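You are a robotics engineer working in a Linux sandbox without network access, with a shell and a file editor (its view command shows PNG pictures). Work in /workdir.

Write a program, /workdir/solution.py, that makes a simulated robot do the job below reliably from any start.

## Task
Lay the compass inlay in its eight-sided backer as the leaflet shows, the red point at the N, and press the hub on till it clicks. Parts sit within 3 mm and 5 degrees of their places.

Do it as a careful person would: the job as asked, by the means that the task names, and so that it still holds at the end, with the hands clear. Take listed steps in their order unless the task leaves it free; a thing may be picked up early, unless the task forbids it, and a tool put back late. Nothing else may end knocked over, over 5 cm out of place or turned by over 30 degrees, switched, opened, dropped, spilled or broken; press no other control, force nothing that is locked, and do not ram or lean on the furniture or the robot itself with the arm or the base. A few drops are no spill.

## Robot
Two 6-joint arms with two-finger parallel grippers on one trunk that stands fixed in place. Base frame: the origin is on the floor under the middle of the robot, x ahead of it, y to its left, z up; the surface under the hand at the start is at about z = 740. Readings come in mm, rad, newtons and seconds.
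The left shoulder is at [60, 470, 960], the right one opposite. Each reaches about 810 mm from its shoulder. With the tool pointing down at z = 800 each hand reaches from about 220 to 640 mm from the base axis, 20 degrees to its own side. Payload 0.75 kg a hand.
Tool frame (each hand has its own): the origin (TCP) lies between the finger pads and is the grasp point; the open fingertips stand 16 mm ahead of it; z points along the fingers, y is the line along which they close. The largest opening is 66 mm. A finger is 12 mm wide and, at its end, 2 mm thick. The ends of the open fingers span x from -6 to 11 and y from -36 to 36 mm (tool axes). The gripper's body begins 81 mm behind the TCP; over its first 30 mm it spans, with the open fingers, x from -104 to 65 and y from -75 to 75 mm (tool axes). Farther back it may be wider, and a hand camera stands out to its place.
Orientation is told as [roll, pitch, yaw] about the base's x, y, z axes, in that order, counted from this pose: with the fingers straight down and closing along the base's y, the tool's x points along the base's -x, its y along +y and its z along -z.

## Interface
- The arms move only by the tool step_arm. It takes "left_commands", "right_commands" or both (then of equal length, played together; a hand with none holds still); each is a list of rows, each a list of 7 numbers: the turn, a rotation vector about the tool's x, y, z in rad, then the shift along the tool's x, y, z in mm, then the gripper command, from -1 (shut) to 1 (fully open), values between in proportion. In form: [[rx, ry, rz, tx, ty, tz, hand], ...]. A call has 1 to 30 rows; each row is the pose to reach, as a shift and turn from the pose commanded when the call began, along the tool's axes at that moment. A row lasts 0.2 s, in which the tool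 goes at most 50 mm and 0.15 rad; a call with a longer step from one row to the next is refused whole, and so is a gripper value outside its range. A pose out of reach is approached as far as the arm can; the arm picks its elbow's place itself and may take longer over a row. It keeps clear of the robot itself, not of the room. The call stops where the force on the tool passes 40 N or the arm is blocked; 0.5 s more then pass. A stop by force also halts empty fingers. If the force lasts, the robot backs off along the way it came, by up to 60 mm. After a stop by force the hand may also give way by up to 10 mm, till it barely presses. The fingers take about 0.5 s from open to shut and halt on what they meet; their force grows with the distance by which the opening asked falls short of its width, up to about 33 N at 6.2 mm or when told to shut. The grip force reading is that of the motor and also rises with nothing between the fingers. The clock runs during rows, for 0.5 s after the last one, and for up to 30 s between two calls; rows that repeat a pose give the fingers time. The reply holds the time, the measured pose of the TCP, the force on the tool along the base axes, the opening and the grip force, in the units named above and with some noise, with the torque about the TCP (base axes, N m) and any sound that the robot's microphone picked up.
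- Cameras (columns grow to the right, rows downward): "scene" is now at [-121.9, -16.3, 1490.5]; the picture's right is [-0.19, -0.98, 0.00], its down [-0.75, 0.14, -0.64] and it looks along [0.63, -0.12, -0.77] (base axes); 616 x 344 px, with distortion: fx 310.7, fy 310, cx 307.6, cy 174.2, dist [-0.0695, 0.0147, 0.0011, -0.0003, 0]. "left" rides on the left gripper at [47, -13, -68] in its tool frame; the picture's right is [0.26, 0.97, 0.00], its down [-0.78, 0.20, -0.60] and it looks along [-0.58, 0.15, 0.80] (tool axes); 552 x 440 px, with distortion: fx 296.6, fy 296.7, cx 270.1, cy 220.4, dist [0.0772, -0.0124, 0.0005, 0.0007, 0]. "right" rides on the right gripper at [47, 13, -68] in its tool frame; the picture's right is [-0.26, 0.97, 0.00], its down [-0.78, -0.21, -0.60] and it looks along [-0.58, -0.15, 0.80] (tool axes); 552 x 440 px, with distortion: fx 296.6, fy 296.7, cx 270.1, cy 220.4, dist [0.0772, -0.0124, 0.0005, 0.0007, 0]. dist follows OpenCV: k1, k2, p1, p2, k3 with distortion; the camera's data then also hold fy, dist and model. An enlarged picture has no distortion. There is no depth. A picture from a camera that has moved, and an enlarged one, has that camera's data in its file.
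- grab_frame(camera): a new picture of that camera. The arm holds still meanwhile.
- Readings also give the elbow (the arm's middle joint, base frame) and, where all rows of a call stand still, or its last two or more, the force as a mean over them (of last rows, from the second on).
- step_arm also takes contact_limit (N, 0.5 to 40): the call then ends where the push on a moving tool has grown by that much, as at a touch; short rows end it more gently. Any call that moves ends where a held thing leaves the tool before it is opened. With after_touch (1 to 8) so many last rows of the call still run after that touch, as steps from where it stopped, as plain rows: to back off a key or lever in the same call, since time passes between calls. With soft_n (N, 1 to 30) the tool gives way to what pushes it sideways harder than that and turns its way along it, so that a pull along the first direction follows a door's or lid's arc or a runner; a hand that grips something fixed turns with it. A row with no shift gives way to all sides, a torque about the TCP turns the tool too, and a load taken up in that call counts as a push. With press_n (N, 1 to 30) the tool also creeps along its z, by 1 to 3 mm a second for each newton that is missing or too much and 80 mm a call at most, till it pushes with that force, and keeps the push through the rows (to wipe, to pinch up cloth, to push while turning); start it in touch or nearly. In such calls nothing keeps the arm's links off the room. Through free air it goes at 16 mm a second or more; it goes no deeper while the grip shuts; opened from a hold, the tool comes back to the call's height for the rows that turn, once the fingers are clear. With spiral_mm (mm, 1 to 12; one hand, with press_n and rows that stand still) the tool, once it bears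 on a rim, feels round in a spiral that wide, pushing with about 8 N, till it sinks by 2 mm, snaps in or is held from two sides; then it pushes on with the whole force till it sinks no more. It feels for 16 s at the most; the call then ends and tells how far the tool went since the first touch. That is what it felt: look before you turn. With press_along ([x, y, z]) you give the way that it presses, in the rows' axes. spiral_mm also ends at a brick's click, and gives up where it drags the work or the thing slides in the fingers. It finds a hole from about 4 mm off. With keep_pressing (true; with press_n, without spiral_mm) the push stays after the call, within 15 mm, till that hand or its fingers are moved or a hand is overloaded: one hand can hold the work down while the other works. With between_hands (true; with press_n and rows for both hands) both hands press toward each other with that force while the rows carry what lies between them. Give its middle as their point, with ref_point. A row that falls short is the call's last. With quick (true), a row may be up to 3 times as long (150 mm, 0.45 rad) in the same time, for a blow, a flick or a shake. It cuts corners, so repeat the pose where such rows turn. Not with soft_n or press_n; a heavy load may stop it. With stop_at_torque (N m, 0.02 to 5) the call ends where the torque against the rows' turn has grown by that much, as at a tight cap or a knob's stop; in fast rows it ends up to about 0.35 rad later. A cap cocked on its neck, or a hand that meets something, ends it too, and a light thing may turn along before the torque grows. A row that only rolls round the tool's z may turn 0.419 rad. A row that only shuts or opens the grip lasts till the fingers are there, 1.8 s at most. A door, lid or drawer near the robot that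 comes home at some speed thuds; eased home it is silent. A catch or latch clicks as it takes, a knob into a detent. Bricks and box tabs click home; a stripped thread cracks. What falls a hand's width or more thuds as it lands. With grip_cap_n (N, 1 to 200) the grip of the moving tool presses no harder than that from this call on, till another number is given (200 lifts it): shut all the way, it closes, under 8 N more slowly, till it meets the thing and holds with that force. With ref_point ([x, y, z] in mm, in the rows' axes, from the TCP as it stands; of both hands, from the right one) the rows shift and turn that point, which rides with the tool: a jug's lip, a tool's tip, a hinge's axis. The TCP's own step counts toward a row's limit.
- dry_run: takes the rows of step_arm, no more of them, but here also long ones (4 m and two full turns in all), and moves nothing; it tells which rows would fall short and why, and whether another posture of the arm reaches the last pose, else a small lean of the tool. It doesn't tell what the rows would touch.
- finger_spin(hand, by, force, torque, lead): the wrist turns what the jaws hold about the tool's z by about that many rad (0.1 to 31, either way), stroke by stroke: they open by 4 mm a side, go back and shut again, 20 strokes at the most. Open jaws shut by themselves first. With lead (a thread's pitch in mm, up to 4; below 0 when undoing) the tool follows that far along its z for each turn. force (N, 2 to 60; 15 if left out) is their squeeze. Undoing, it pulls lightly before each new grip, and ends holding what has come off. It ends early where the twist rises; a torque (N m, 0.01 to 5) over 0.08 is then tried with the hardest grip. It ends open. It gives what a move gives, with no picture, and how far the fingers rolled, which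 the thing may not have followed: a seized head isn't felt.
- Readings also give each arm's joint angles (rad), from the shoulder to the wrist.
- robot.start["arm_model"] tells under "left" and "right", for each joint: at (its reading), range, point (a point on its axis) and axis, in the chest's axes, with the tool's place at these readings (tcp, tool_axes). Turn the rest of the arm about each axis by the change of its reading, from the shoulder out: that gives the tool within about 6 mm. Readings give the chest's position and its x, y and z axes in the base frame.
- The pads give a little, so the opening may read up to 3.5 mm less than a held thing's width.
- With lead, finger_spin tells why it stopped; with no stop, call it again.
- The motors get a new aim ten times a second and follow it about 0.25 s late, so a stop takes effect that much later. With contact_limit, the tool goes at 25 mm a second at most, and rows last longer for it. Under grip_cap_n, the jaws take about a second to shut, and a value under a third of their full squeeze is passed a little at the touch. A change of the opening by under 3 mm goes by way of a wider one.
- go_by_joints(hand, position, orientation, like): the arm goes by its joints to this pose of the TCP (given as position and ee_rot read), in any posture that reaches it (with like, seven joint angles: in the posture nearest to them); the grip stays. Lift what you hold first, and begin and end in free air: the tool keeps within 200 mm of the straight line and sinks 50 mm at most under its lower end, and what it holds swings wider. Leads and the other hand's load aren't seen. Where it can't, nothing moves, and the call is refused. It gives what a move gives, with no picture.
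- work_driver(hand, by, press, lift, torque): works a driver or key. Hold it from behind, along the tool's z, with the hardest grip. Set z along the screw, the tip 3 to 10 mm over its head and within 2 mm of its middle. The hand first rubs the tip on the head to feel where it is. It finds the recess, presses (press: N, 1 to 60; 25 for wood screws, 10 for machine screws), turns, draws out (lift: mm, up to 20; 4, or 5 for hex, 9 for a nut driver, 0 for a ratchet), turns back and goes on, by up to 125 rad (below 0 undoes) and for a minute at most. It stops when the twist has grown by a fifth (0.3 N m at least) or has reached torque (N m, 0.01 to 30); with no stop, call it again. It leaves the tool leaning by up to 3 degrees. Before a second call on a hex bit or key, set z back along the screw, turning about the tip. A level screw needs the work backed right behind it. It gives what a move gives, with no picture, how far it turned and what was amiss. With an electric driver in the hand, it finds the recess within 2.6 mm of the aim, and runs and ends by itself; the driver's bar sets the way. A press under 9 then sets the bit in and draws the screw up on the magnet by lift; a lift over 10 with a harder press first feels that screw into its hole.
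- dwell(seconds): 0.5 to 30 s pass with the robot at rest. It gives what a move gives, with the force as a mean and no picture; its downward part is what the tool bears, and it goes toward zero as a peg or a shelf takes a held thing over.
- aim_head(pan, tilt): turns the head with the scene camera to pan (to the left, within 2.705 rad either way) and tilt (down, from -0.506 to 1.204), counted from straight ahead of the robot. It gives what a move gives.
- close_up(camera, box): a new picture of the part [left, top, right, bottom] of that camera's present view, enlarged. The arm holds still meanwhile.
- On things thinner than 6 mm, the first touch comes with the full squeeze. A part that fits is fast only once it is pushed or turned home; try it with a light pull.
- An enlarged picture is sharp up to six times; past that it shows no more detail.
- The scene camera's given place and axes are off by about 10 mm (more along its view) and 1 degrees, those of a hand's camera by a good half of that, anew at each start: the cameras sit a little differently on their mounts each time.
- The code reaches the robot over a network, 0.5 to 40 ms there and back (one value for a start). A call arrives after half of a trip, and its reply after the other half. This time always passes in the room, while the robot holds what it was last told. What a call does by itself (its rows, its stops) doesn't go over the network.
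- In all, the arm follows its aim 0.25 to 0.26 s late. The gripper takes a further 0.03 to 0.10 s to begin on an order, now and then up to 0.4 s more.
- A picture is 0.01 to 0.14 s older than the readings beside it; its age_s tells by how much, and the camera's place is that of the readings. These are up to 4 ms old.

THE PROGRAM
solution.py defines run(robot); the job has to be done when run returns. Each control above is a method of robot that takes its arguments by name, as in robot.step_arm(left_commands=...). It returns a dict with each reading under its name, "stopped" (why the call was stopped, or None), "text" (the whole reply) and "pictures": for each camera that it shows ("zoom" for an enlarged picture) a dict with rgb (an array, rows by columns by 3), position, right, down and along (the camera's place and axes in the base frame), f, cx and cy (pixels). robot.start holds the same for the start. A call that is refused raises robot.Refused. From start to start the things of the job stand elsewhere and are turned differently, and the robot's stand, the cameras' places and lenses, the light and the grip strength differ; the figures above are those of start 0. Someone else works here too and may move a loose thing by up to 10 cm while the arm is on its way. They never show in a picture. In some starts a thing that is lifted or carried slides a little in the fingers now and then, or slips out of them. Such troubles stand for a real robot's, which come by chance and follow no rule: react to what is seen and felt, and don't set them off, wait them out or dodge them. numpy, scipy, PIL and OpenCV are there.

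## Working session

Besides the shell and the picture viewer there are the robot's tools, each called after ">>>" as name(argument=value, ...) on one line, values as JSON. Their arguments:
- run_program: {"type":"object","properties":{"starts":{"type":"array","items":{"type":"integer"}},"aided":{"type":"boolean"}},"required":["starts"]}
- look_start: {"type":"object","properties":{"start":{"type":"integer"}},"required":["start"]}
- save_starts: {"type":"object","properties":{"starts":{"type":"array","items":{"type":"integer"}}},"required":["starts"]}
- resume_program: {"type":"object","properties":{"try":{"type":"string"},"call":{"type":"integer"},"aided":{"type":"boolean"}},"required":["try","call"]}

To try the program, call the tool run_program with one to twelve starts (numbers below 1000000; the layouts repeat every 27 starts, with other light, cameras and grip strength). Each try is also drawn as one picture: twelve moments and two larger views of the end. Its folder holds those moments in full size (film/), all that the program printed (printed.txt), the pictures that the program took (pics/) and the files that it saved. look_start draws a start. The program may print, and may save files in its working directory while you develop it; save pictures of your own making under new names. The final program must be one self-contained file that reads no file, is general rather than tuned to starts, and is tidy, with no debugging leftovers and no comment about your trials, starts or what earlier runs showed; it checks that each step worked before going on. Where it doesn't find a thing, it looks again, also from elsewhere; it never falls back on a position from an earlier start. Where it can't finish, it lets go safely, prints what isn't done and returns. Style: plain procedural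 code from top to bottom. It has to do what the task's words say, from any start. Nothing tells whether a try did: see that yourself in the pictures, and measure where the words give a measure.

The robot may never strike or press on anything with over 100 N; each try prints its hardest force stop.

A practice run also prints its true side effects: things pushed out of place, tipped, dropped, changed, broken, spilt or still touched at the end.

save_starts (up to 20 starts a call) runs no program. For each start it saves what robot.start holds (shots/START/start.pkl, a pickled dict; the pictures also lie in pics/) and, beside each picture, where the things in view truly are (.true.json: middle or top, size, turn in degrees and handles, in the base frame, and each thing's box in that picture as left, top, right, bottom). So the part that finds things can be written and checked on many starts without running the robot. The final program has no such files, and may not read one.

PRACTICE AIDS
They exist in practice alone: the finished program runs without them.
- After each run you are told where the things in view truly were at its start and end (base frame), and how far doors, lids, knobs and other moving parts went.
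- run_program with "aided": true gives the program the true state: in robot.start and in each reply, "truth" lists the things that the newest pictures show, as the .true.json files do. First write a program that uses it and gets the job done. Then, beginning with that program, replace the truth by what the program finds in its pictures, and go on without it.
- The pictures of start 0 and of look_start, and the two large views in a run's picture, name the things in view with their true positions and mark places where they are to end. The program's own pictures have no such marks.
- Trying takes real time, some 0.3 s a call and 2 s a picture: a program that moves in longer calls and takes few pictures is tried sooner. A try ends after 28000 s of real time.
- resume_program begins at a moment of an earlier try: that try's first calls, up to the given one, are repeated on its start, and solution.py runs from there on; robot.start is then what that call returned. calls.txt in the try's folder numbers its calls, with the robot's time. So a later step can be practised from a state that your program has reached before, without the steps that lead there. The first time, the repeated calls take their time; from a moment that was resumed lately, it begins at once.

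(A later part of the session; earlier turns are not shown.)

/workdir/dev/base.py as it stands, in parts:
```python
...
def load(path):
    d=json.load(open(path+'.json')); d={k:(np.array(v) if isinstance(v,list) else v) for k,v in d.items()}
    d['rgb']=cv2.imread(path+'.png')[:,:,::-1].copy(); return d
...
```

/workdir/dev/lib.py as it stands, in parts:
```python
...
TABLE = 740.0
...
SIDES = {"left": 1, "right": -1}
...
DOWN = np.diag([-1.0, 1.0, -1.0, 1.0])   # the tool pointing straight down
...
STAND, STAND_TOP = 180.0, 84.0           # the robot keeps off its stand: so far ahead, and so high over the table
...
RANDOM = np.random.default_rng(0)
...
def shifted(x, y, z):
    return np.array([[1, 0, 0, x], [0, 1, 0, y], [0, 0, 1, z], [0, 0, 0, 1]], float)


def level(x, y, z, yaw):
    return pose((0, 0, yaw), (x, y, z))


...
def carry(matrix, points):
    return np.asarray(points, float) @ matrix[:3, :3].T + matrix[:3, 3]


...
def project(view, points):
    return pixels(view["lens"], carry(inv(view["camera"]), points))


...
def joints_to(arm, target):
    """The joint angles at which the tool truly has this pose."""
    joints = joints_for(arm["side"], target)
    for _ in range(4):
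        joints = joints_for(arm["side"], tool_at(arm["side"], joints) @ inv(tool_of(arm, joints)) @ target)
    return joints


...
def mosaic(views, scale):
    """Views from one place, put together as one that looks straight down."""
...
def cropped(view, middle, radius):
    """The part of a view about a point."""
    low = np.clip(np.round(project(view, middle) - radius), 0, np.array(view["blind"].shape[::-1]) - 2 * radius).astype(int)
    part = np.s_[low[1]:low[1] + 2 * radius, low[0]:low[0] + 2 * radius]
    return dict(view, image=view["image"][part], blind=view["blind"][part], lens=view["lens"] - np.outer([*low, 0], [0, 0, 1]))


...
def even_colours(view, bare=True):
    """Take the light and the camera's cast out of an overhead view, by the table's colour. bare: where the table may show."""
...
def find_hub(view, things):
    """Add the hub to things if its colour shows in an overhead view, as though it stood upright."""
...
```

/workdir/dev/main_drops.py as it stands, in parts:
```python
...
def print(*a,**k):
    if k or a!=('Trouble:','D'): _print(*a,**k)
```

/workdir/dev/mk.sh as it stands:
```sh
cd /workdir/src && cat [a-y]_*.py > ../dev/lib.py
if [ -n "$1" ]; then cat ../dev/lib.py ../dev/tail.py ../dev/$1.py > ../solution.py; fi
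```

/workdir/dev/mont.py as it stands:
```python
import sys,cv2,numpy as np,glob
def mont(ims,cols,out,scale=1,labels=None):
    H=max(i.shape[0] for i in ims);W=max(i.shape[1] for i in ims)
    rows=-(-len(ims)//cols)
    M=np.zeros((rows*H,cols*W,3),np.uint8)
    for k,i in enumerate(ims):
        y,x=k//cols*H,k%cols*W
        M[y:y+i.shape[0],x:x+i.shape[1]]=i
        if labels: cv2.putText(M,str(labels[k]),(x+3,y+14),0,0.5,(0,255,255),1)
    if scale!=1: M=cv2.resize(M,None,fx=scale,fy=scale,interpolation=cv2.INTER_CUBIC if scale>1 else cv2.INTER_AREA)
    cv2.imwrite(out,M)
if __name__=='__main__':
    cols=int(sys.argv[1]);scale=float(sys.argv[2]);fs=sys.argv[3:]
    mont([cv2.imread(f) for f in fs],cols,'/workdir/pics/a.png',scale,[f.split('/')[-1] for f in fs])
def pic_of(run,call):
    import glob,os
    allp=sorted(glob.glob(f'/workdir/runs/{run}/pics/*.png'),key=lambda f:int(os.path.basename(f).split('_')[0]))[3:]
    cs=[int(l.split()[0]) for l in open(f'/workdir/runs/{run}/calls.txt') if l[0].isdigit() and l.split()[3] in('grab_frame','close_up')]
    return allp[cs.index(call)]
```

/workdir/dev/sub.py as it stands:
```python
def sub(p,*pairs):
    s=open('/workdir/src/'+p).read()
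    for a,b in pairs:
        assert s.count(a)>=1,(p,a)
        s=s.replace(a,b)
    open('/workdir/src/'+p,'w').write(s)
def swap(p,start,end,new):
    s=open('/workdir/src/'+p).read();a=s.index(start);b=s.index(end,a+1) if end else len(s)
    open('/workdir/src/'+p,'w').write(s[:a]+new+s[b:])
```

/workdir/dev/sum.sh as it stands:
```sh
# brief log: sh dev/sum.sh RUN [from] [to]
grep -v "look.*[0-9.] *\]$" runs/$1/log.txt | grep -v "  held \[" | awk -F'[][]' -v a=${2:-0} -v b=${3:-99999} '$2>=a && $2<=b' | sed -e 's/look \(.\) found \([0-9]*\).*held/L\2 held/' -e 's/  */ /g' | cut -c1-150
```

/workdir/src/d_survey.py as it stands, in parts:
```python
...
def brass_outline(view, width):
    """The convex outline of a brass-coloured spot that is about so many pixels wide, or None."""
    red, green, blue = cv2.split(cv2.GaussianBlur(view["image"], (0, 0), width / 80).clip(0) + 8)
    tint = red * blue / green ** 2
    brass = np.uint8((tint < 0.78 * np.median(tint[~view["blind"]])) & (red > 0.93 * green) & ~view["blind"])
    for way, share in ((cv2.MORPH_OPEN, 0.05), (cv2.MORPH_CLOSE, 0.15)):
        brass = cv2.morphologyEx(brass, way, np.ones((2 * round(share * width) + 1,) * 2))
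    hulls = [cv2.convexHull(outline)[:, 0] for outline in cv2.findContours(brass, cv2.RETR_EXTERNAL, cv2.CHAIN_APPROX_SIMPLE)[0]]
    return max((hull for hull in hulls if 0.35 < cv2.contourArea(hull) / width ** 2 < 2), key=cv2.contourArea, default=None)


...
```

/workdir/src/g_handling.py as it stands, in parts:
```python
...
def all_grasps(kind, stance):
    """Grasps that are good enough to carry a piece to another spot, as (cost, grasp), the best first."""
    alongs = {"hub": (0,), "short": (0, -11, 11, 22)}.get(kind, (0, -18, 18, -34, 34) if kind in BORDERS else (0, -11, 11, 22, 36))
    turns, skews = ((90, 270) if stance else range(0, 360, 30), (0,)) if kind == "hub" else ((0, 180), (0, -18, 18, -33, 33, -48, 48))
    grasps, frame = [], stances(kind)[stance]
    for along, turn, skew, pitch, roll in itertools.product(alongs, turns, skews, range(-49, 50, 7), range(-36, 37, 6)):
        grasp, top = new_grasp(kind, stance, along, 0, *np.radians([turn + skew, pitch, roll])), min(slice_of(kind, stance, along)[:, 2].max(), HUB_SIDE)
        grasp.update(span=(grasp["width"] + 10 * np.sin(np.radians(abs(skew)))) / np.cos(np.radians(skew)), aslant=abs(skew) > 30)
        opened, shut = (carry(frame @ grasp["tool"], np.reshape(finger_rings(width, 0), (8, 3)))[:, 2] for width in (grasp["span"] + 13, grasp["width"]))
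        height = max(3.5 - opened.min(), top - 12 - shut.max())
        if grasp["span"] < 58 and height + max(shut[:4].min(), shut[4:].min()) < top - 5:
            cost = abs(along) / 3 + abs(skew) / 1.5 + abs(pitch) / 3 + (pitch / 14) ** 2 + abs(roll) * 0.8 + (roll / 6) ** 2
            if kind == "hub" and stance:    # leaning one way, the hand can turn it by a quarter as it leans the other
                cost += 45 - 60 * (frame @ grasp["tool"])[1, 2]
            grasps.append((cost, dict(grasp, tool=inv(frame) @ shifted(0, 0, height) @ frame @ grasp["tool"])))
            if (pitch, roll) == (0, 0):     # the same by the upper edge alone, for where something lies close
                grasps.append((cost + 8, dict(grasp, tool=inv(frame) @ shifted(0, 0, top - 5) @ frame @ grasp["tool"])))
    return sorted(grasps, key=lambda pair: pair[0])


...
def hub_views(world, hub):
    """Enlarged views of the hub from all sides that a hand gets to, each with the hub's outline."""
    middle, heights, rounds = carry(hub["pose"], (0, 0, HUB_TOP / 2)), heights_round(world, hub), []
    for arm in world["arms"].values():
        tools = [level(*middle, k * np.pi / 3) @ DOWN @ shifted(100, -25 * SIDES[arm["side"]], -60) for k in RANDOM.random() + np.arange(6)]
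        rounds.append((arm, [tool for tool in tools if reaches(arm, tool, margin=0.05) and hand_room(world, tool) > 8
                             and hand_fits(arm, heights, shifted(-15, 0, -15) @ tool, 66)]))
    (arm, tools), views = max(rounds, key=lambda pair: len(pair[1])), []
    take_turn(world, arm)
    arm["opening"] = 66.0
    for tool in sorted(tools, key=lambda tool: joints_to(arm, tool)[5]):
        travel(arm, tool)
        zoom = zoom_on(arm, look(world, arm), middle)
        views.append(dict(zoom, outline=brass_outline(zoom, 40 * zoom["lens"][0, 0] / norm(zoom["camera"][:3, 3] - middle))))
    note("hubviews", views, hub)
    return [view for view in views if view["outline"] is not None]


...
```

View /workdir/pics/a.png

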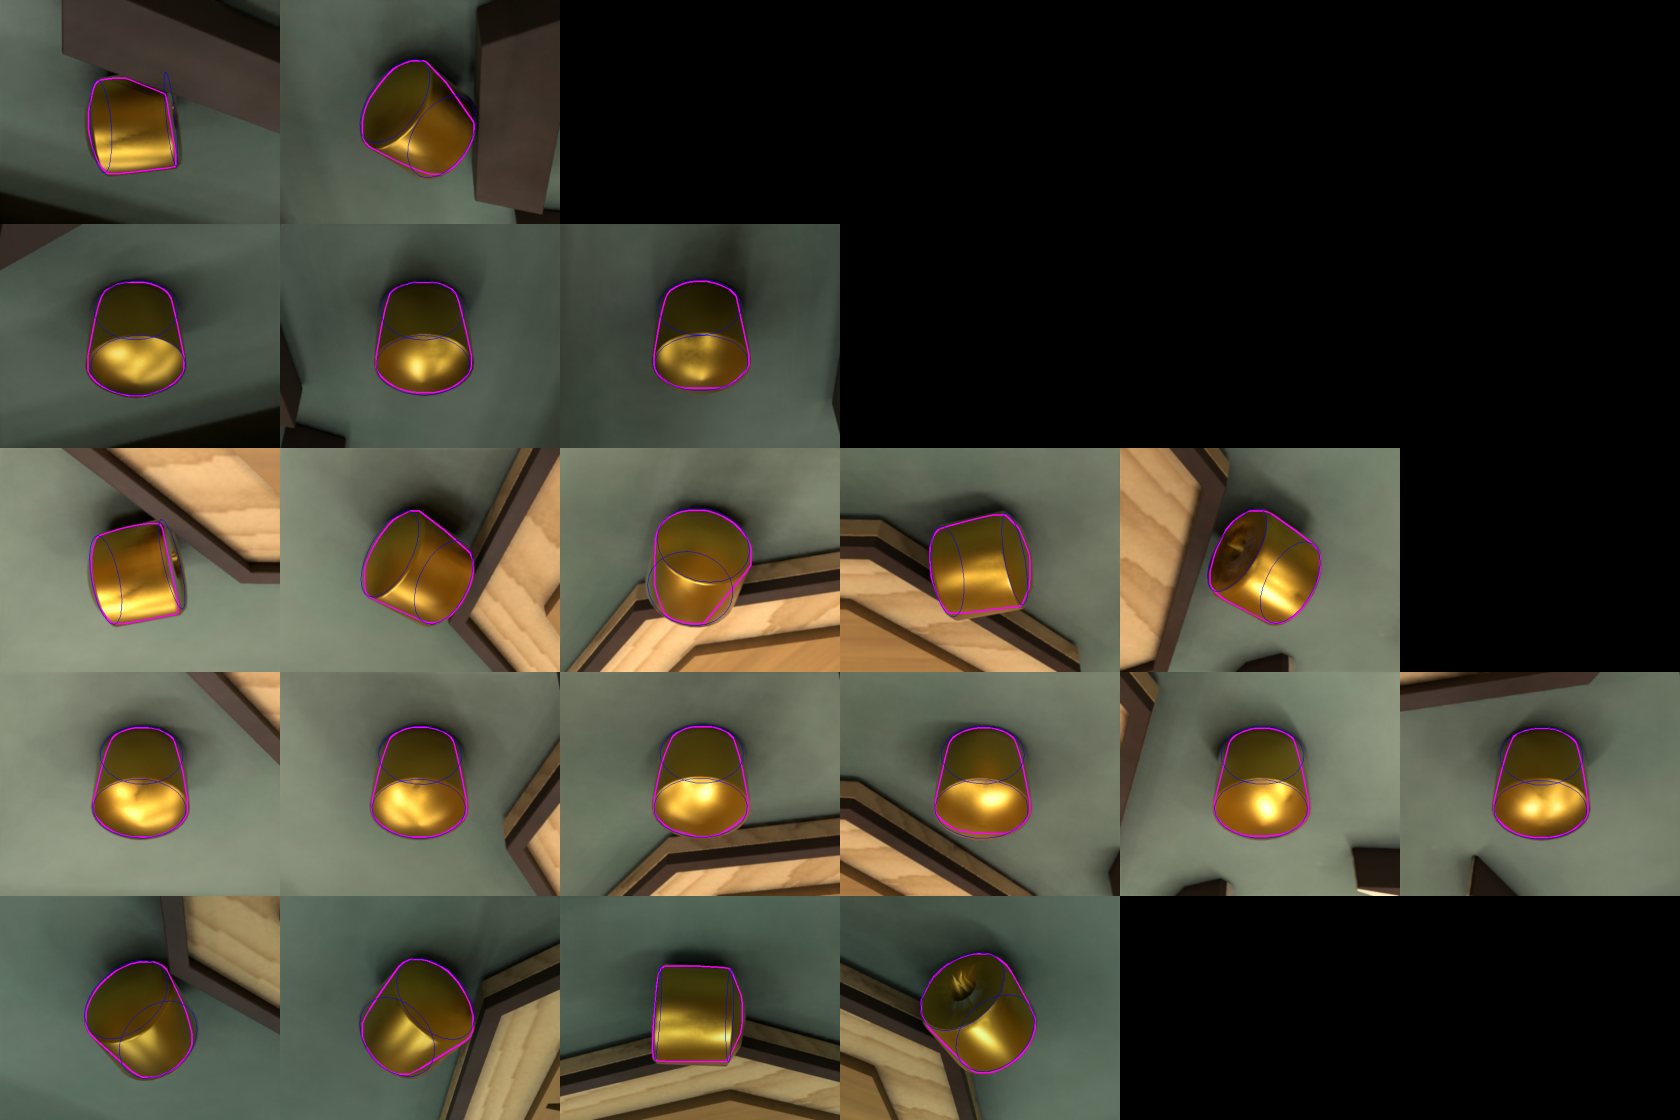

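>>> run_program(starts=[72,81,99], aided=true)

```text
start 72: the program ran to its end; ended at 572 s after 291 calls; force stops 0; side effects: none; picture: runs/058_start72/film.png
truly, at the start (base frame, mm): north point middle [671.0, 213.0, 751.0], turned -111.0 degrees; long point middle [616.0, 277.0, 751.0], turned -90.0 degrees; long point middle [641.0, 364.0, 751.0], turned 123.0 degrees; long point middle [599.0, 487.0, 751.0], turned -162.0 degrees; short point middle [481.0, 209.0, 751.0], turned -73.0 degrees; short point middle [351.0, 223.0, 751.0], turned -133.0 degrees; short point middle [358.0, 315.0, 751.0], turned 87.0 degrees; short point middle [485.0, 426.0, 751.0], turned -128.0 degrees; brown border piece middle [491.0, -205.0, 751.0], turned -6.0 degrees; orange border piece middle [710.0, -296.0, 751.0], turned 179.0 degrees; brown border piece middle [346.0, -121.0, 751.0], turned 101.0 degrees; orange border piece middle [788.0, -423.0, 751.0], turned -167.0 degrees; brown border piece middle [473.0, -319.0, 751.0], turned 8.0 degrees; orange border piece middle [659.0, -205.0, 751.0], turned -7.0 degrees; brown border piece middle [640.0, -382.0, 751.0], turned -3.0 degrees; orange border piece middle [502.0, -416.0, 751.0], turned 137.0 degrees
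truly, at the end (base frame, mm): north point middle [671.0, 213.0, 751.0], turned -111.0 degrees; long point middle [619.0, 278.0, 751.0], turned -93.0 degrees; long point middle [641.0, 364.0, 751.0], turned 123.0 degrees; long point middle [599.0, 487.0, 751.0], turned -162.0 degrees; short point middle [480.0, 213.0, 751.0], turned -61.0 degrees; short point middle [351.0, 223.0, 751.0], turned -133.0 degrees; short point middle [358.0, 315.0, 751.0], turned 87.0 degrees; short point middle [485.0, 426.0, 751.0], turned -128.0 degrees; brown border piece middle [491.0, -205.0, 751.0], turned -6.0 degrees; orange border piece middle [710.0, -296.0, 751.0], turned 179.0 degrees; brown border piece middle [346.0, -121.0, 751.0], turned 101.0 degrees; orange border piece middle [788.0, -423.0, 751.0], turned -167.0 degrees; brown border piece middle [473.0, -319.0, 751.0], turned 8.0 degrees; orange border piece middle [659.0, -205.0, 751.0], turned -7.0 degrees; brown border piece middle [640.0, -382.0, 751.0], turned -3.0 degrees; orange border piece middle [502.0, -416.0, 751.0], turned 137.0 degrees
Trouble: stopped in row 8 (left hand): the held thing left the tool
The inlay is laid and the hub has clicked on; the backer stands 0 mm from where it stood.

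start 81: the program ran to its end; ended at 580 s after 298 calls; force stops 0; side effects: none; picture: runs/058_start81/film.png
truly, at the start (base frame, mm): north point middle [675.0, 211.0, 751.0], turned -83.0 degrees; long point middle [564.0, 269.0, 751.0], turned -93.0 degrees; long point middle [745.0, 279.0, 751.0], turned -95.0 degrees; long point middle [560.0, 447.0, 751.0], turned -107.0 degrees; short point middle [456.0, 223.0, 751.0], turned -113.0 degrees; short point middle [507.0, 319.0, 751.0], turned 92.0 degrees; short point middle [349.0, 299.0, 751.0], turned -4.0 degrees; short point middle [456.0, 415.0, 751.0], turned -94.0 degrees; brown border piece middle [455.0, -208.0, 751.0], turned 167.0 degrees; orange border piece middle [715.0, -280.0, 751.0], turned -2.0 degrees; brown border piece middle [493.0, -368.0, 751.0], turned -1.0 degrees; orange border piece middle [639.0, -431.0, 751.0], turned 31.0 degrees; brown border piece middle [405.0, -283.0, 751.0], turned 11.0 degrees; orange border piece middle [654.0, -201.0, 751.0], turned -8.0 degrees; brown border piece middle [657.0, -341.0, 751.0], turned 3.0 degrees; orange border piece middle [336.0, -387.0, 751.0], turned -161.0 degrees
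truly, at the end (base frame, mm): north point middle [675.0, 211.0, 751.0], turned -83.0 degrees; long point middle [564.0, 269.0, 751.0], turned -93.0 degrees; long point middle [745.0, 279.0, 751.0], turned -95.0 degrees; long point middle [560.0, 447.0, 751.0], turned -107.0 degrees; short point middle [456.0, 223.0, 751.0], turned -113.0 degrees; short point middle [507.0, 319.0, 751.0], turned 92.0 degrees; short point middle [351.0, 299.0, 751.0], turned -3.0 degrees; short point middle [456.0, 415.0, 751.0], turned -94.0 degrees; brown border piece middle [455.0, -208.0, 751.0], turned 167.0 degrees; orange border piece middle [715.0, -280.0, 751.0], turned -2.0 degrees; brown border piece middle [493.0, -368.0, 751.0], turned -1.0 degrees; orange border piece middle [639.0, -431.0, 751.0], turned 31.0 degrees; brown border piece middle [405.0, -283.0, 751.0], turned 11.0 degrees; orange border piece middle [654.0, -201.0, 751.0], turned -8.0 degrees; brown border piece middle [657.0, -341.0, 751.0], turned 3.0 degrees; orange border piece middle [336.0, -387.0, 751.0], turned -161.0 degrees
Trouble: stopped in row 7 (left hand): the held thing left the tool
Trouble: the hub isn't where it was
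Trouble: the hub isn't where it was
The inlay is laid and the hub has clicked on; the backer stands 0 mm from where it stood.

start 99: the program ran to its end; ended at 539 s after 279 calls; force stops 0; side effects: rose hub on the floor; picture: runs/058_start99/film.png
truly, at the start (base frame, mm): north point middle [671.0, 213.0, 751.0], turned -111.0 degrees; long point middle [616.0, 277.0, 751.0], turned -90.0 degrees; long point middle [641.0, 364.0, 751.0], turned 123.0 degrees; long point middle [599.0, 487.0, 751.0], turned -162.0 degrees; short point middle [481.0, 209.0, 751.0], turned -73.0 degrees; short point middle [351.0, 223.0, 751.0], turned -133.0 degrees; short point middle [358.0, 315.0, 751.0], turned 87.0 degrees; short point middle [485.0, 426.0, 751.0], turned -128.0 degrees; brown border piece middle [491.0, -205.0, 751.0], turned -6.0 degrees; orange border piece middle [710.0, -296.0, 751.0], turned 179.0 degrees; brown border piece middle [346.0, -121.0, 751.0], turned 101.0 degrees; orange border piece middle [788.0, -423.0, 751.0], turned -167.0 degrees; brown border piece middle [473.0, -319.0, 751.0], turned 8.0 degrees; orange border piece middle [659.0, -205.0, 751.0], turned -7.0 degrees; brown border piece middle [640.0, -382.0, 751.0], turned -3.0 degrees; orange border piece middle [502.0, -416.0, 751.0], turned 137.0 degrees
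truly, at the end (base frame, mm): north point middle [671.0, 213.0, 751.0], turned -111.0 degrees; long point middle [616.0, 277.0, 751.0], turned -90.0 degrees; long point middle [641.0, 364.0, 751.0], turned 123.0 degrees; long point middle [599.0, 487.0, 751.0], turned -162.0 degrees; short point middle [481.0, 209.0, 751.0], turned -73.0 degrees; short point middle [351.0, 223.0, 751.0], turned -133.0 degrees; short point middle [357.0, 331.0, 751.0], turned 95.0 degrees; short point middle [485.0, 426.0, 751.0], turned -128.0 degrees; brown border piece middle [491.0, -205.0, 751.0], turned -6.0 degrees; orange border piece middle [710.0, -296.0, 751.0], turned 179.0 degrees; brown border piece middle [346.0, -121.0, 751.0], turned 101.0 degrees; orange border piece middle [788.0, -423.0, 751.0], turned -167.0 degrees; brown border piece middle [473.0, -319.0, 751.0], turned 8.0 degrees; orange border piece middle [659.0, -205.0, 751.0], turned -7.0 degrees; brown border piece middle [640.0, -382.0, 751.0], turned -3.0 degrees; orange border piece middle [502.0, -416.0, 751.0], turned 137.0 degrees
Trouble: the hub piece isn't where it was
The inlay is laid and the hub has clicked on; the backer stands 1 mm from where it stood.
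```

```bash
cd /workdir; for s in 72 81 99; do sh dev/sum.sh 058_start$s | grep -v "route\|rival hub 0 0.9\|rival hub 0 1\|miss \[\|hubviews\| w 3[56]"; echo; done; sh dev/mk.sh main_hub
```

```text
[12] survey 18 backer [568 12 0 1] missing [] strays [] 33s
[37] pick l hub [337 120 0 -1] lean [-0. 0.] at [ 0. 0. 16.] open 59.0
[43] DROP hub [342 135 72 180]
[58] survey 18 backer [568 12 0 1] missing [] strays [] 137s
[74] hubfit [394.7 90.4 18.6] tilt 89 views 5 miss 0.36 [0.071, 0.007]
[74] FLIP
[74] pick l hub [399 101 19 -21] lean [-0.6 0. ] at [ 0. 4.3 16.5] open 59.0
[79] w 34.9 of 37.4
[80] put [405.1 141.1] -45.0 0.9 0.0
[96] survey 18 backer [568 12 0 1] missing [] strays [] 206s
[112] hubfit [408.3 144.4 16.9] tilt 180 views 5 miss 0.33 [0.102, None]
[112] pick l hub [408 145 33 26] lean [-27.6 -0. ] at [ 0. 0. 19.4] open 59.0
[118] put [373.9 140. ] 90.0 1.15 0.0
[135] survey 18 backer [568 12 0 1] missing [] strays [] 275s
[154] hubfit [360.2 147.1 18.3] tilt 90 views 6 miss 0.31 [0.008, 0.076]
[154] pick l hub [346 139 18 120] lean [-42.2 0. ] at [ 0. -6.1 16.5] open 59.0
[161] put [354.8 122.5] 157.5 1.55 0.0
[178] survey 18 backer [568 12 0 1] missing [] strays [] 344s
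[194] hubfit [357. 123.5 16.6] tilt 0 views 5 miss 0.43 [None, 0.011]
[194] pick l hub [357 124 0 86] lean [-0. -0.] at [ 0. 0. 16.] open 59.0
[200] DROP hub [341 130 112 -95]
[203] REPLY step_arm stopped in row 8 (left hand): the held thing left the tool; the commanded pose is now the measured one ['heard: thud']
[203] !! TROUBLE RuntimeError('stopped in row 8 (left hand): the held thing left the tool; the commanded pose is now the measured one')
[217] survey 18 backer [568 12 0 1] missing [] strays [] 414s
[230] hubfit [563.1 266.5 18.6] tilt 90 views 4 miss 0.58 [None, 0.008]
[230] pick l hub [579 264 19 81] lean [-42. 4.5] at [ 0. 7.7 16.5] open 59.0
[236] put [523.9 313. ] 157.5 1.35 0.0
[253] survey 18 backer [568 12 0 1] missing [] strays [] 471s
[269] hubfit [523.6 305.8 16.6] tilt 1 views 5 miss 0.42 [0.018, None]
[269] pick l hub [524 305 0 32] lean [-0. 0.] at [ 0. 0. 16.] open 59.0
[275] DROP hub [ 518 321 67 -146]
[291] survey 18 backer [568 12 0 1] missing [] strays [] 527s
[291] GIVE UP
[291] END 527s

[12] survey 18 backer [567 10 0 0] missing [] strays [] 30s
[37] pick l hub [340 199 0 0] lean [-0. 0.] at [ 0. 0. 16.] open 59.0
[43] DROP hub [343 214 72 180]
[58] survey 18 backer [567 10 0 0] missing [] strays [] 136s
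[72] hubfit [327.6 198.6 18.9] tilt 89 views 4 miss 0.29 [0.007, 0.074]
[72] FLIP
[72] pick l hub [328 210 19 178] lean [-42.6 0. ] at [ 0. 6.1 16.5] open 59.0
[77] REPLY step_arm stopped in row 7 (left hand): the held thing left the tool; the commanded pose is now the measured one []
[77] !! TROUBLE RuntimeError('stopped in row 7 (left hand): the held thing left the tool; the commanded pose is now the measured one')
[91] survey 18 backer [567 10 0 0] missing [] strays [] 183s
[105] hubfit [328.4 191.9 18.2] tilt 89 views 4 miss 0.34 [0.071, 0.007]
[105] pick l hub [328 175 18 -2] lean [-41. 0.] at [ 0. 6.1 16.5] open 59.0
[112] put [320. 163.1] -0.0 1.55 0.0
[130] survey 18 backer [567 10 0 0] missing [] strays [] 248s
[144] hubfit [318.7 163. 16.8] tilt 0 views 4 miss 0.30 [0.016, None]
[144] pick l hub [319 163 0 117] lean [0. 0.] at [ 0. 0. 16.] open 59.0
[146] rival hub 0 0.84/132 -> 0 0.84/132 
[150] DROP hub [302 161 112 -65]
[152] REPLY step_arm None ["left hand out of reach, approached as far as the arm can: row 8 (row 8: the arm would meet the robot's body; short by 11.0
[154] REPLY step_arm None ["left hand out of reach, approached as far as the arm can: row 7 (row 7: the arm would meet the robot's body; short by 4.0 
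[155] REPLY step_arm None ["left hand out of reach, approached as far as the arm can: row 1 (row 1: the arm would meet the robot's body; short by 5.0 
[166] survey 18 backer [567 10 0 0] missing [] strays [] 304s
[173] hubfit [232.8 378.8 18.9] tilt 90 views 2 miss 0.29 [0.06, None]
[173] pick l hub [248 385 19 110] lean [-0.1 0. ] at [ 0. 2.7 16.5] open 59.0
[179] put [338.8 399.8] 112.5 0.7 0.0
[195] survey 18 backer [567 10 0 0] missing [] strays [] 357s
[206] hubfit [310.4 396.1 18.6] tilt 91 views 3 miss 0.31 [None, None]
[206] FLIP
[206] pick l hub [322 398 18 99] lean [-27. 0.] at [ 0. 5.1 16.5] open 59.0
[212] put [341.5 392. ] 90.0 1.15 0.0
[229] survey 18 backer [567 10 0 0] missing [] strays [] 414s
[245] hubfit [341.4 389.8 17.1] tilt 0 views 5 miss 0.32 [None, 0.023]
[245] pick l hub [341 390 0 34] lean [0. 0.] at [ 0. 0. 16.] open 59.0
[251] DROP hub [341 373 67 170]
[265] survey 17 backer [567 10 0 0] missing ['hub'] strays [] 472s
[273] seek []
[277] !! TROUBLE RuntimeError("the hub isn't where it was")
[289] survey 17 backer [567 10 0 0] missing ['hub'] strays [] 510s
[291] seek []
[295] !! TROUBLE RuntimeError("the hub isn't where it was")
[298] GIVE UP
[298] END 528s

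[12] survey 18 backer [572 -11 0 0] missing [] strays [] 34s
[38] pick l hub [344 102 0 0] lean [-0. 0.] at [ 0. 0. 16.] open 59.0
[44] DROP hub [ 348 118 72 -179]
[60] survey 18 backer [572 -11 0 0] missing [] strays [] 147s
[76] hubfit [401.3 123.2 16.8] tilt 180 views 5 miss 0.25 [0.103, None]
[76] pick l hub [401 123 33 -8] lean [-41.7 -0. ] at [ 0. 0. 20.4] open 59.0
[82] put [416.6 142.5] -22.5 1.55 0.0
[99] survey 18 backer [572 -11 0 0] missing [] strays [] 215s
[115] hubfit [410.3 128.2 18.6] tilt 89 views 5 miss 0.30 [0.068, 0.006]
[115] FLIP
[115] pick l hub [406 118 19 158] lean [-43. 0.] at [ 0. -6.1 16.5] open 59.0
[122] put [390.6 112.6] 135.0 1.55 0.0
[140] survey 18 backer [572 -11 0 0] missing [] strays [] 287s
[156] hubfit [393.5 112.4 16.7] tilt 180 views 5 miss 0.28 [0.105, None]
[156] pick l hub [394 113 33 -3] lean [-41.7 -0. ] at [ 0. 0. 20.4] open 59.0
[162] put [390. 131.] 0.0 1.55 0.0
[179] survey 18 backer [572 -11 0 0] missing [] strays [] 357s
[195] hubfit [389.6 115.9 18.3] tilt 89 views 5 miss 0.35 [0.008, 0.08]
[195] pick l hub [390 132 18 0] lean [-41.5 -0. ] at [ 0. -6.1 16.5] open 59.0
[201] put [376. 116.9] 0.0 1.55 0.0
[218] survey 18 backer [572 -11 0 0] missing [] strays [] 418s
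[237] hubfit [376. 115.9 16.8] tilt 0 views 6 miss 0.35 [0.018, None]
[237] pick l hub [376 116 0 35] lean [0. 0.] at [ 0. 0. 16.] open 59.0
[239] rival hub 0 0.00/147 -> 0 0.00/147 
[239] !! TROUBLE RuntimeError("the hub piece isn't where it was")
[252] survey 18 backer [572 -11 0 0] missing [] strays [] 473s
[268] hubfit [346.2 52.8 16.7] tilt 0 views 5 miss 0.40 [0.015, None]
[268] pick l hub [346 53 0 89] lean [ 0. -0.] at [ 0. 0. 16.] open 59.0
[274] DROP hub [330 60 69 -90]
[277] REPLY step_arm None ["left hand out of reach, approached as far as the arm can: row 9 (row 9: the arm would meet the robot's body; short by 7.0 
[279] GIVE UP
[279] END 523s
```

```bash
cd /workdir; ls runs/058_start81/hubv; python - <<'E'
import pickle
for n in('0277','0295'):
    V,h,_=pickle.load(open(f'runs/058_start81/hubv/{n}.pkl','rb'));print(len(V),h['pose'][:3,3])
E
python dev/mont.py 3 1 runs/058_start81/dbg/0265_s.jpg runs/058_start81/dbg/0273.jpg runs/058_start81/dbg/0294.jpg
```

```text
0072.pkl
0105.pkl
0144.pkl
0173.pkl
0206.pkl
0245.pkl
0277.pkl
0295.pkl
1 [197.11866644 427.08040728 740.        ]
1 [192.05498109 424.51561002 740.        ]
```

View /workdir/pics/a.png

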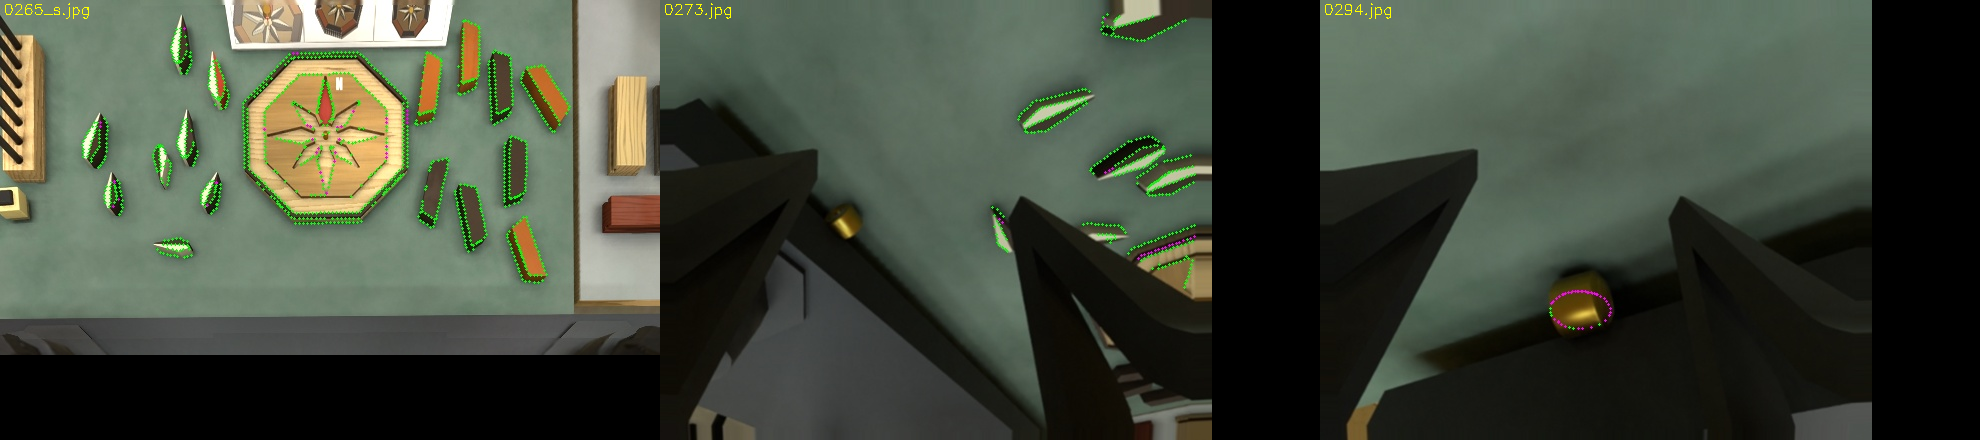

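```bash
cd /workdir; python - <<'E'
import sys;sys.path.insert(0,'dev')
from sub import sub
sub('g_handling.py',
('((90, 270) if stance else range(0, 360, 30), (0,))','(range(0, 360, 90 if stance else 30), (0,))'),
('''level(*middle, k * np.pi / 3) @ DOWN @ shifted(100, -25 * SIDES[arm["side"]], -60) for k in RANDOM.random() + np.arange(6)]''',
 '''level(*middle, k * np.pi / 12) @ DOWN @ shifted(100, -25 * SIDES[arm["side"]], -60) for k in RANDOM.random() + np.arange(24)]'''),
('''key=lambda tool: joints_to(arm, tool)[5]):''','''key=lambda tool: joints_to(arm, tool)[5])[::max(1, (len(tools) - 1) // 4)]:'''))
E
sh dev/mk.sh main_hub
```

```text
(no output)
```

>>> resume_program(try="053_start27010", call=527)

```text
start 27010: the program ran to its end; ended at 1903 s after 311 calls; force stops 0; side effects: none; picture: runs/059_start27010/film.png
truly, at the start (base frame, mm): north point middle [624.0, 265.0, 751.0], turned -87.0 degrees; long point middle [629.0, 330.0, 751.0], turned -93.0 degrees; long point middle [624.0, 395.0, 751.0], turned -87.0 degrees; long point middle [625.0, 545.0, 751.0], turned 111.0 degrees; short point middle [469.0, 249.0, 751.0], turned 119.0 degrees; short point middle [498.0, 325.0, 751.0], turned -88.0 degrees; short point middle [493.0, 385.0, 751.0], turned -92.0 degrees; short point middle [519.0, 482.0, 751.0], turned -163.0 degrees; brown border piece middle [503.0, -239.0, 751.0], turned 127.0 degrees; orange border piece middle [632.0, -229.0, 751.0], turned -1.0 degrees; brown border piece middle [675.0, -434.0, 751.0], turned -160.0 degrees; orange border piece middle [632.0, -361.0, 751.0], turned -1.0 degrees; brown border piece middle [367.0, -257.0, 751.0], turned 164.0 degrees; orange border piece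 middle [492.0, -341.0, 751.0], turned -4.0 degrees; brown border piece middle [632.0, -295.0, 751.0], turned 1.0 degrees; orange border piece middle [417.0, -402.0, 751.0], turned 11.0 degrees
truly, at the end (base frame, mm): north point middle [469.0, 208.0, 763.0], turned -90.0 degrees; long point middle [334.0, 209.0, 763.0], turned 90.0 degrees; long point middle [402.0, 276.0, 763.0], turned 0.0 degrees; long point middle [401.0, 141.0, 763.0], turned 180.0 degrees; short point middle [442.0, 248.0, 763.0], turned -45.0 degrees; short point middle [441.0, 169.0, 763.0], turned -135.0 degrees; short point middle [363.0, 248.0, 763.0], turned 44.0 degrees; short point middle [361.0, 169.0, 763.0], turned 135.0 degrees; brown border piece middle [401.0, 343.0, 763.0], turned 0.0 degrees; orange border piece middle [497.0, 302.0, 763.0], turned -45.0 degrees; brown border piece middle [401.0, 74.0, 763.0], turned 180.0 degrees; orange border piece middle [496.0, 113.0, 763.0], turned -135.0 degrees; brown border piece middle [536.0, 208.0, 763.0], turned -90.0 degrees; orange border piece middle [306.0, 303.0, 763.0], turned 45.0 degrees; brown border piece middle [267.0, 209.0, 763.0], turned 90.0 degrees; orange border piece middle [307.0, 113.0, 763.0], turned 135.0 degrees
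The inlay is laid and the hub has clicked on; the backer stands 225 mm from where it stood.
```

```bash
cd /workdir; sh dev/sum.sh 059_start27010 | grep -v "route\|rival hub 0 0.9\|rival hub 0 1\|hubviews\| w 3[56]"
```

```text
[11] survey 18 backer [404 209 0 0] missing [] strays [] 15s
[11] pick l hub [374 488 0 0] lean [-0. 0.] at [ 0. 0. 21.5] open 59.0
[15] miss [ 1.4 -0.3 0.8]
[17] #### IN HAND after 2 steps, troubles 0
[19] DROP 32 [388 183 89 13] 11
[32] survey 18 backer [404 209 0 0] missing [] strays [('hub', 0, array([369, 164, 30, 0]), 0)] 46s
[48] hubfit [367.6 162.7 51. ] tilt 1 views 5 miss 0.45 [None, 0.014]
[48] pick l hub [367 163 35 111] lean [0. 1.3] at [ 0. 0. 16.] open 59.0
[51] miss [ 0.5 -0.8 1. ]
[53] w 37.1 of 37.4
[54] put [278. 42.] 90.0 0.0 0.0
[56] miss [ 0.7 -0.9 -0.3]
[78] hubfit [276.5 41.8 17. ] tilt 0 views 6 miss 0.33 [0.015, None]
[78] pick l hub [276 42 0 83] lean [-0. 0.] at [ 0. 0. 21.5] open 59.0
[81] miss [-0.2 -0.3 0.3]
[83] #### IN HAND after 4 steps, troubles 0
[86] DROP 123 [490 301 89 56] 9
[99] survey 18 backer [404 209 0 0] missing [] strays [('hub', 0, array([495, 313, 30, 0]), 0)] 170s
[115] hubfit [493.5 313.5 50.5] tilt 1 views 4 miss 0.35 [None, 0.017]
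[115] pick l hub [493 313 34 135] lean [0. 1.2] at [ 0. 0. 16.] open 59.0
[118] miss [ 0.6 -0.9 0.2]
[121] put [544. 364.] 135.0 0.0 0.0
[123] miss [ 0.7 -0.1 -0.5]
[141] hubfit [543.6 364.1 16.4] tilt 1 views 5 miss 0.39 [0.01, None]
[141] pick l hub [544 364 0 89] lean [-0. 0.] at [ 0. 0. 21.5] open 59.0
[144] miss [ 0.4 -0.3 0.4]
[146] #### IN HAND after 4 steps, troubles 0
[148] DROP 98 [312 213 89 115] 20
[161] survey 18 backer [404 209 0 0] missing [] strays [('hub', 0, array([320, 264, 17, 0]), 0)] 336s
[177] hubfit [316.6 262.3 36.3] tilt 152 views 5 miss 0.45 [None, 0.114]
[177] pick l hub [314 270 51 23] lean [-0.3 12. ] at [ 0. 0. 22.2] open 46.0
[180] miss [ 0.8 -1.8 0.8]
[182] w 38.1 of 37.4
[183] put [388.3 449.8] -22.5 1.35 0.0
[186] miss [0.9 0.7 1.1]
[201] survey 18 backer [404 209 0 0] missing [] strays [] 445s
[217] hubfit [382.8 439.2 18. ] tilt 89 views 5 miss 0.31 [0.006, 0.084]
[217] FLIP
[217] pick l hub [379 428 18 -18] lean [-35.9 0. ] at [ 0. 5.6 16.5] open 59.0
[221] miss [ 0.4 0.1 -0.3]
[224] put [385. 454.1] -67.5 1.35 0.0
[227] miss [-3.1 -2. -2.6]
[241] survey 18 backer [404 209 0 0] missing [] strays [] 530s
[257] hubfit [385.2 453.5 16.6] tilt 179 views 5 miss 0.38 [0.093, None]
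[257] pick l hub [385 454 33 31] lean [-34.4 -0. ] at [ 0. 0. 19.9] open 59.0
[260] miss [-0.3 -0.5 -0.3]
[263] put [377.7 477.8] 22.5 1.35 0.0
[266] miss [0. 0.8 0.2]
[281] survey 18 backer [404 209 0 0] missing [] strays [] 596s
[299] hubfit [378.5 466.5 18.4] tilt 88 views 6 miss 0.53 [0.005, 0.072]
[299] pick l hub [374 482 18 18] lean [-40.2 -0. ] at [ 0. -6.1 16.5] open 59.0
[302] miss [-0.3 0.9 -1.1]
[305] put [368.8 493.5] 22.5 1.55 0.0
[308] miss [-1.3 0.3 -1.1]
[311] GIVE UP/TIME
[311] END 658s
```

```bash
cd /workdir; cat > dev/t_fhub.py <<'E'
import sys,pickle,glob
sys.path.insert(0,'/workdir/dev')
from lib import *
from mont import mont
np.set_printoptions(suppress=True,precision=0)
ims=[]
for r in sorted(glob.glob('runs/055_*')):
    world=pickle.load(open(r+'/ck/0.pkl','rb'))[1];true=[t for t in world['things'] if t['kind']=='hub'][0];res=[]
    for f in sorted(glob.glob(r+'/views/*.pkl')):
        seen,things=pickle.load(open(f,'rb'));seen['image']=np.float32(seen['image'])
        view, bare = mosaic([seen], 1), world["bare"][::-1, ::-1]
        view["blind"][int(project(view, (STAND, 0, TABLE))[1]):] = True
        if np.mean(bare & ~view["blind"]) < 0.005: continue
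        view=even_colours(view,bare);T=[t for t in things if t['kind']!='hub'];find_hub(view,T)
        at=project(view,carry(true['pose'],(0,0,16))).astype(int);vis=not view['blind'][at[1],at[0]]
        if T[-1]['kind']=='hub':
            d=norm((T[-1]['pose']-true['pose'])[:3,3]);res.append(round(d))
            if d>25: ims.append(np.uint8(cropped(view,T[-1]['pose'][:3,3],100)['image'].clip(0,255))[...,::-1]);print(f,T[-1]['pose'][:3,3])
        elif vis: res.append('-')
    print(r,res)
if ims: mont(ims[:24],8,'pics/a.png')
E
python dev/t_fhub.py
```

```text
runs/055_start27003/views/0066.pkl [ 552. -249.  758.]
runs/055_start27003 [2, 1, 2, 378, 2, 2]
runs/055_start27006/views/0059.pkl [ 623. -207.  758.]
runs/055_start27006/views/0091.pkl [ 767. -497.  740.]
runs/055_start27006 [2, 558, 2, 881, '-', 4]
runs/055_start27008/views/0066.pkl [ 659. -167.  758.]
runs/055_start27008/views/0081.pkl [ 607. -464.  740.]
runs/055_start27008 [3, 2, 460, 673, 1, 2, 1, '-']
runs/055_start27010/views/0066.pkl [ 631. -307.  758.]
runs/055_start27010/views/0088.pkl [ 774. -441.  740.]
runs/055_start27010 [1, 2, 9, 598, 781, 9, 9]
```

View /workdir/pics/a.png

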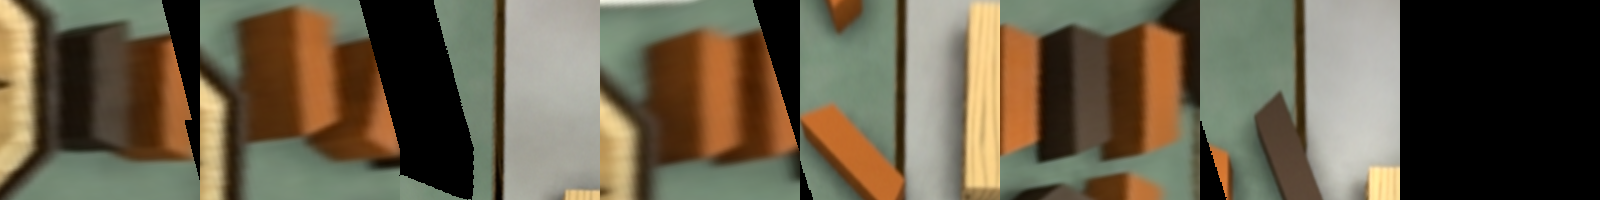

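```bash
cd /workdir; python - <<'E'
import sys;sys.path.insert(0,'dev')
from sub import sub
sub('d_survey.py',
('''    return max((hull for hull in hulls if 0.35 < cv2.contourArea(hull) / width ** 2 < 2), key=cv2.contourArea, default=None)''',
'''    hulls = [hull for hull in hulls if max(0.35 * width ** 2, 1.3 * cv2.minEnclosingCircle(hull)[1] ** 2) < cv2.contourArea(hull) < 2.5 * width ** 2]
    return max(hulls, key=cv2.contourArea, default=None)'''),
('of a brass-coloured spot','of a compact, brass-coloured spot'))
E
sh dev/mk.sh; python dev/t_fhub.py; sh dev/mk.sh main_drops
```

```text
runs/055_start27003 [2, 1, 2, 2, 2]
runs/055_start27006 [2, 2, '-', '-']
runs/055_start27008 [3, 2, 1, 2, 1, '-']
runs/055_start27010 [1, 2, 9, '-', '-']
```

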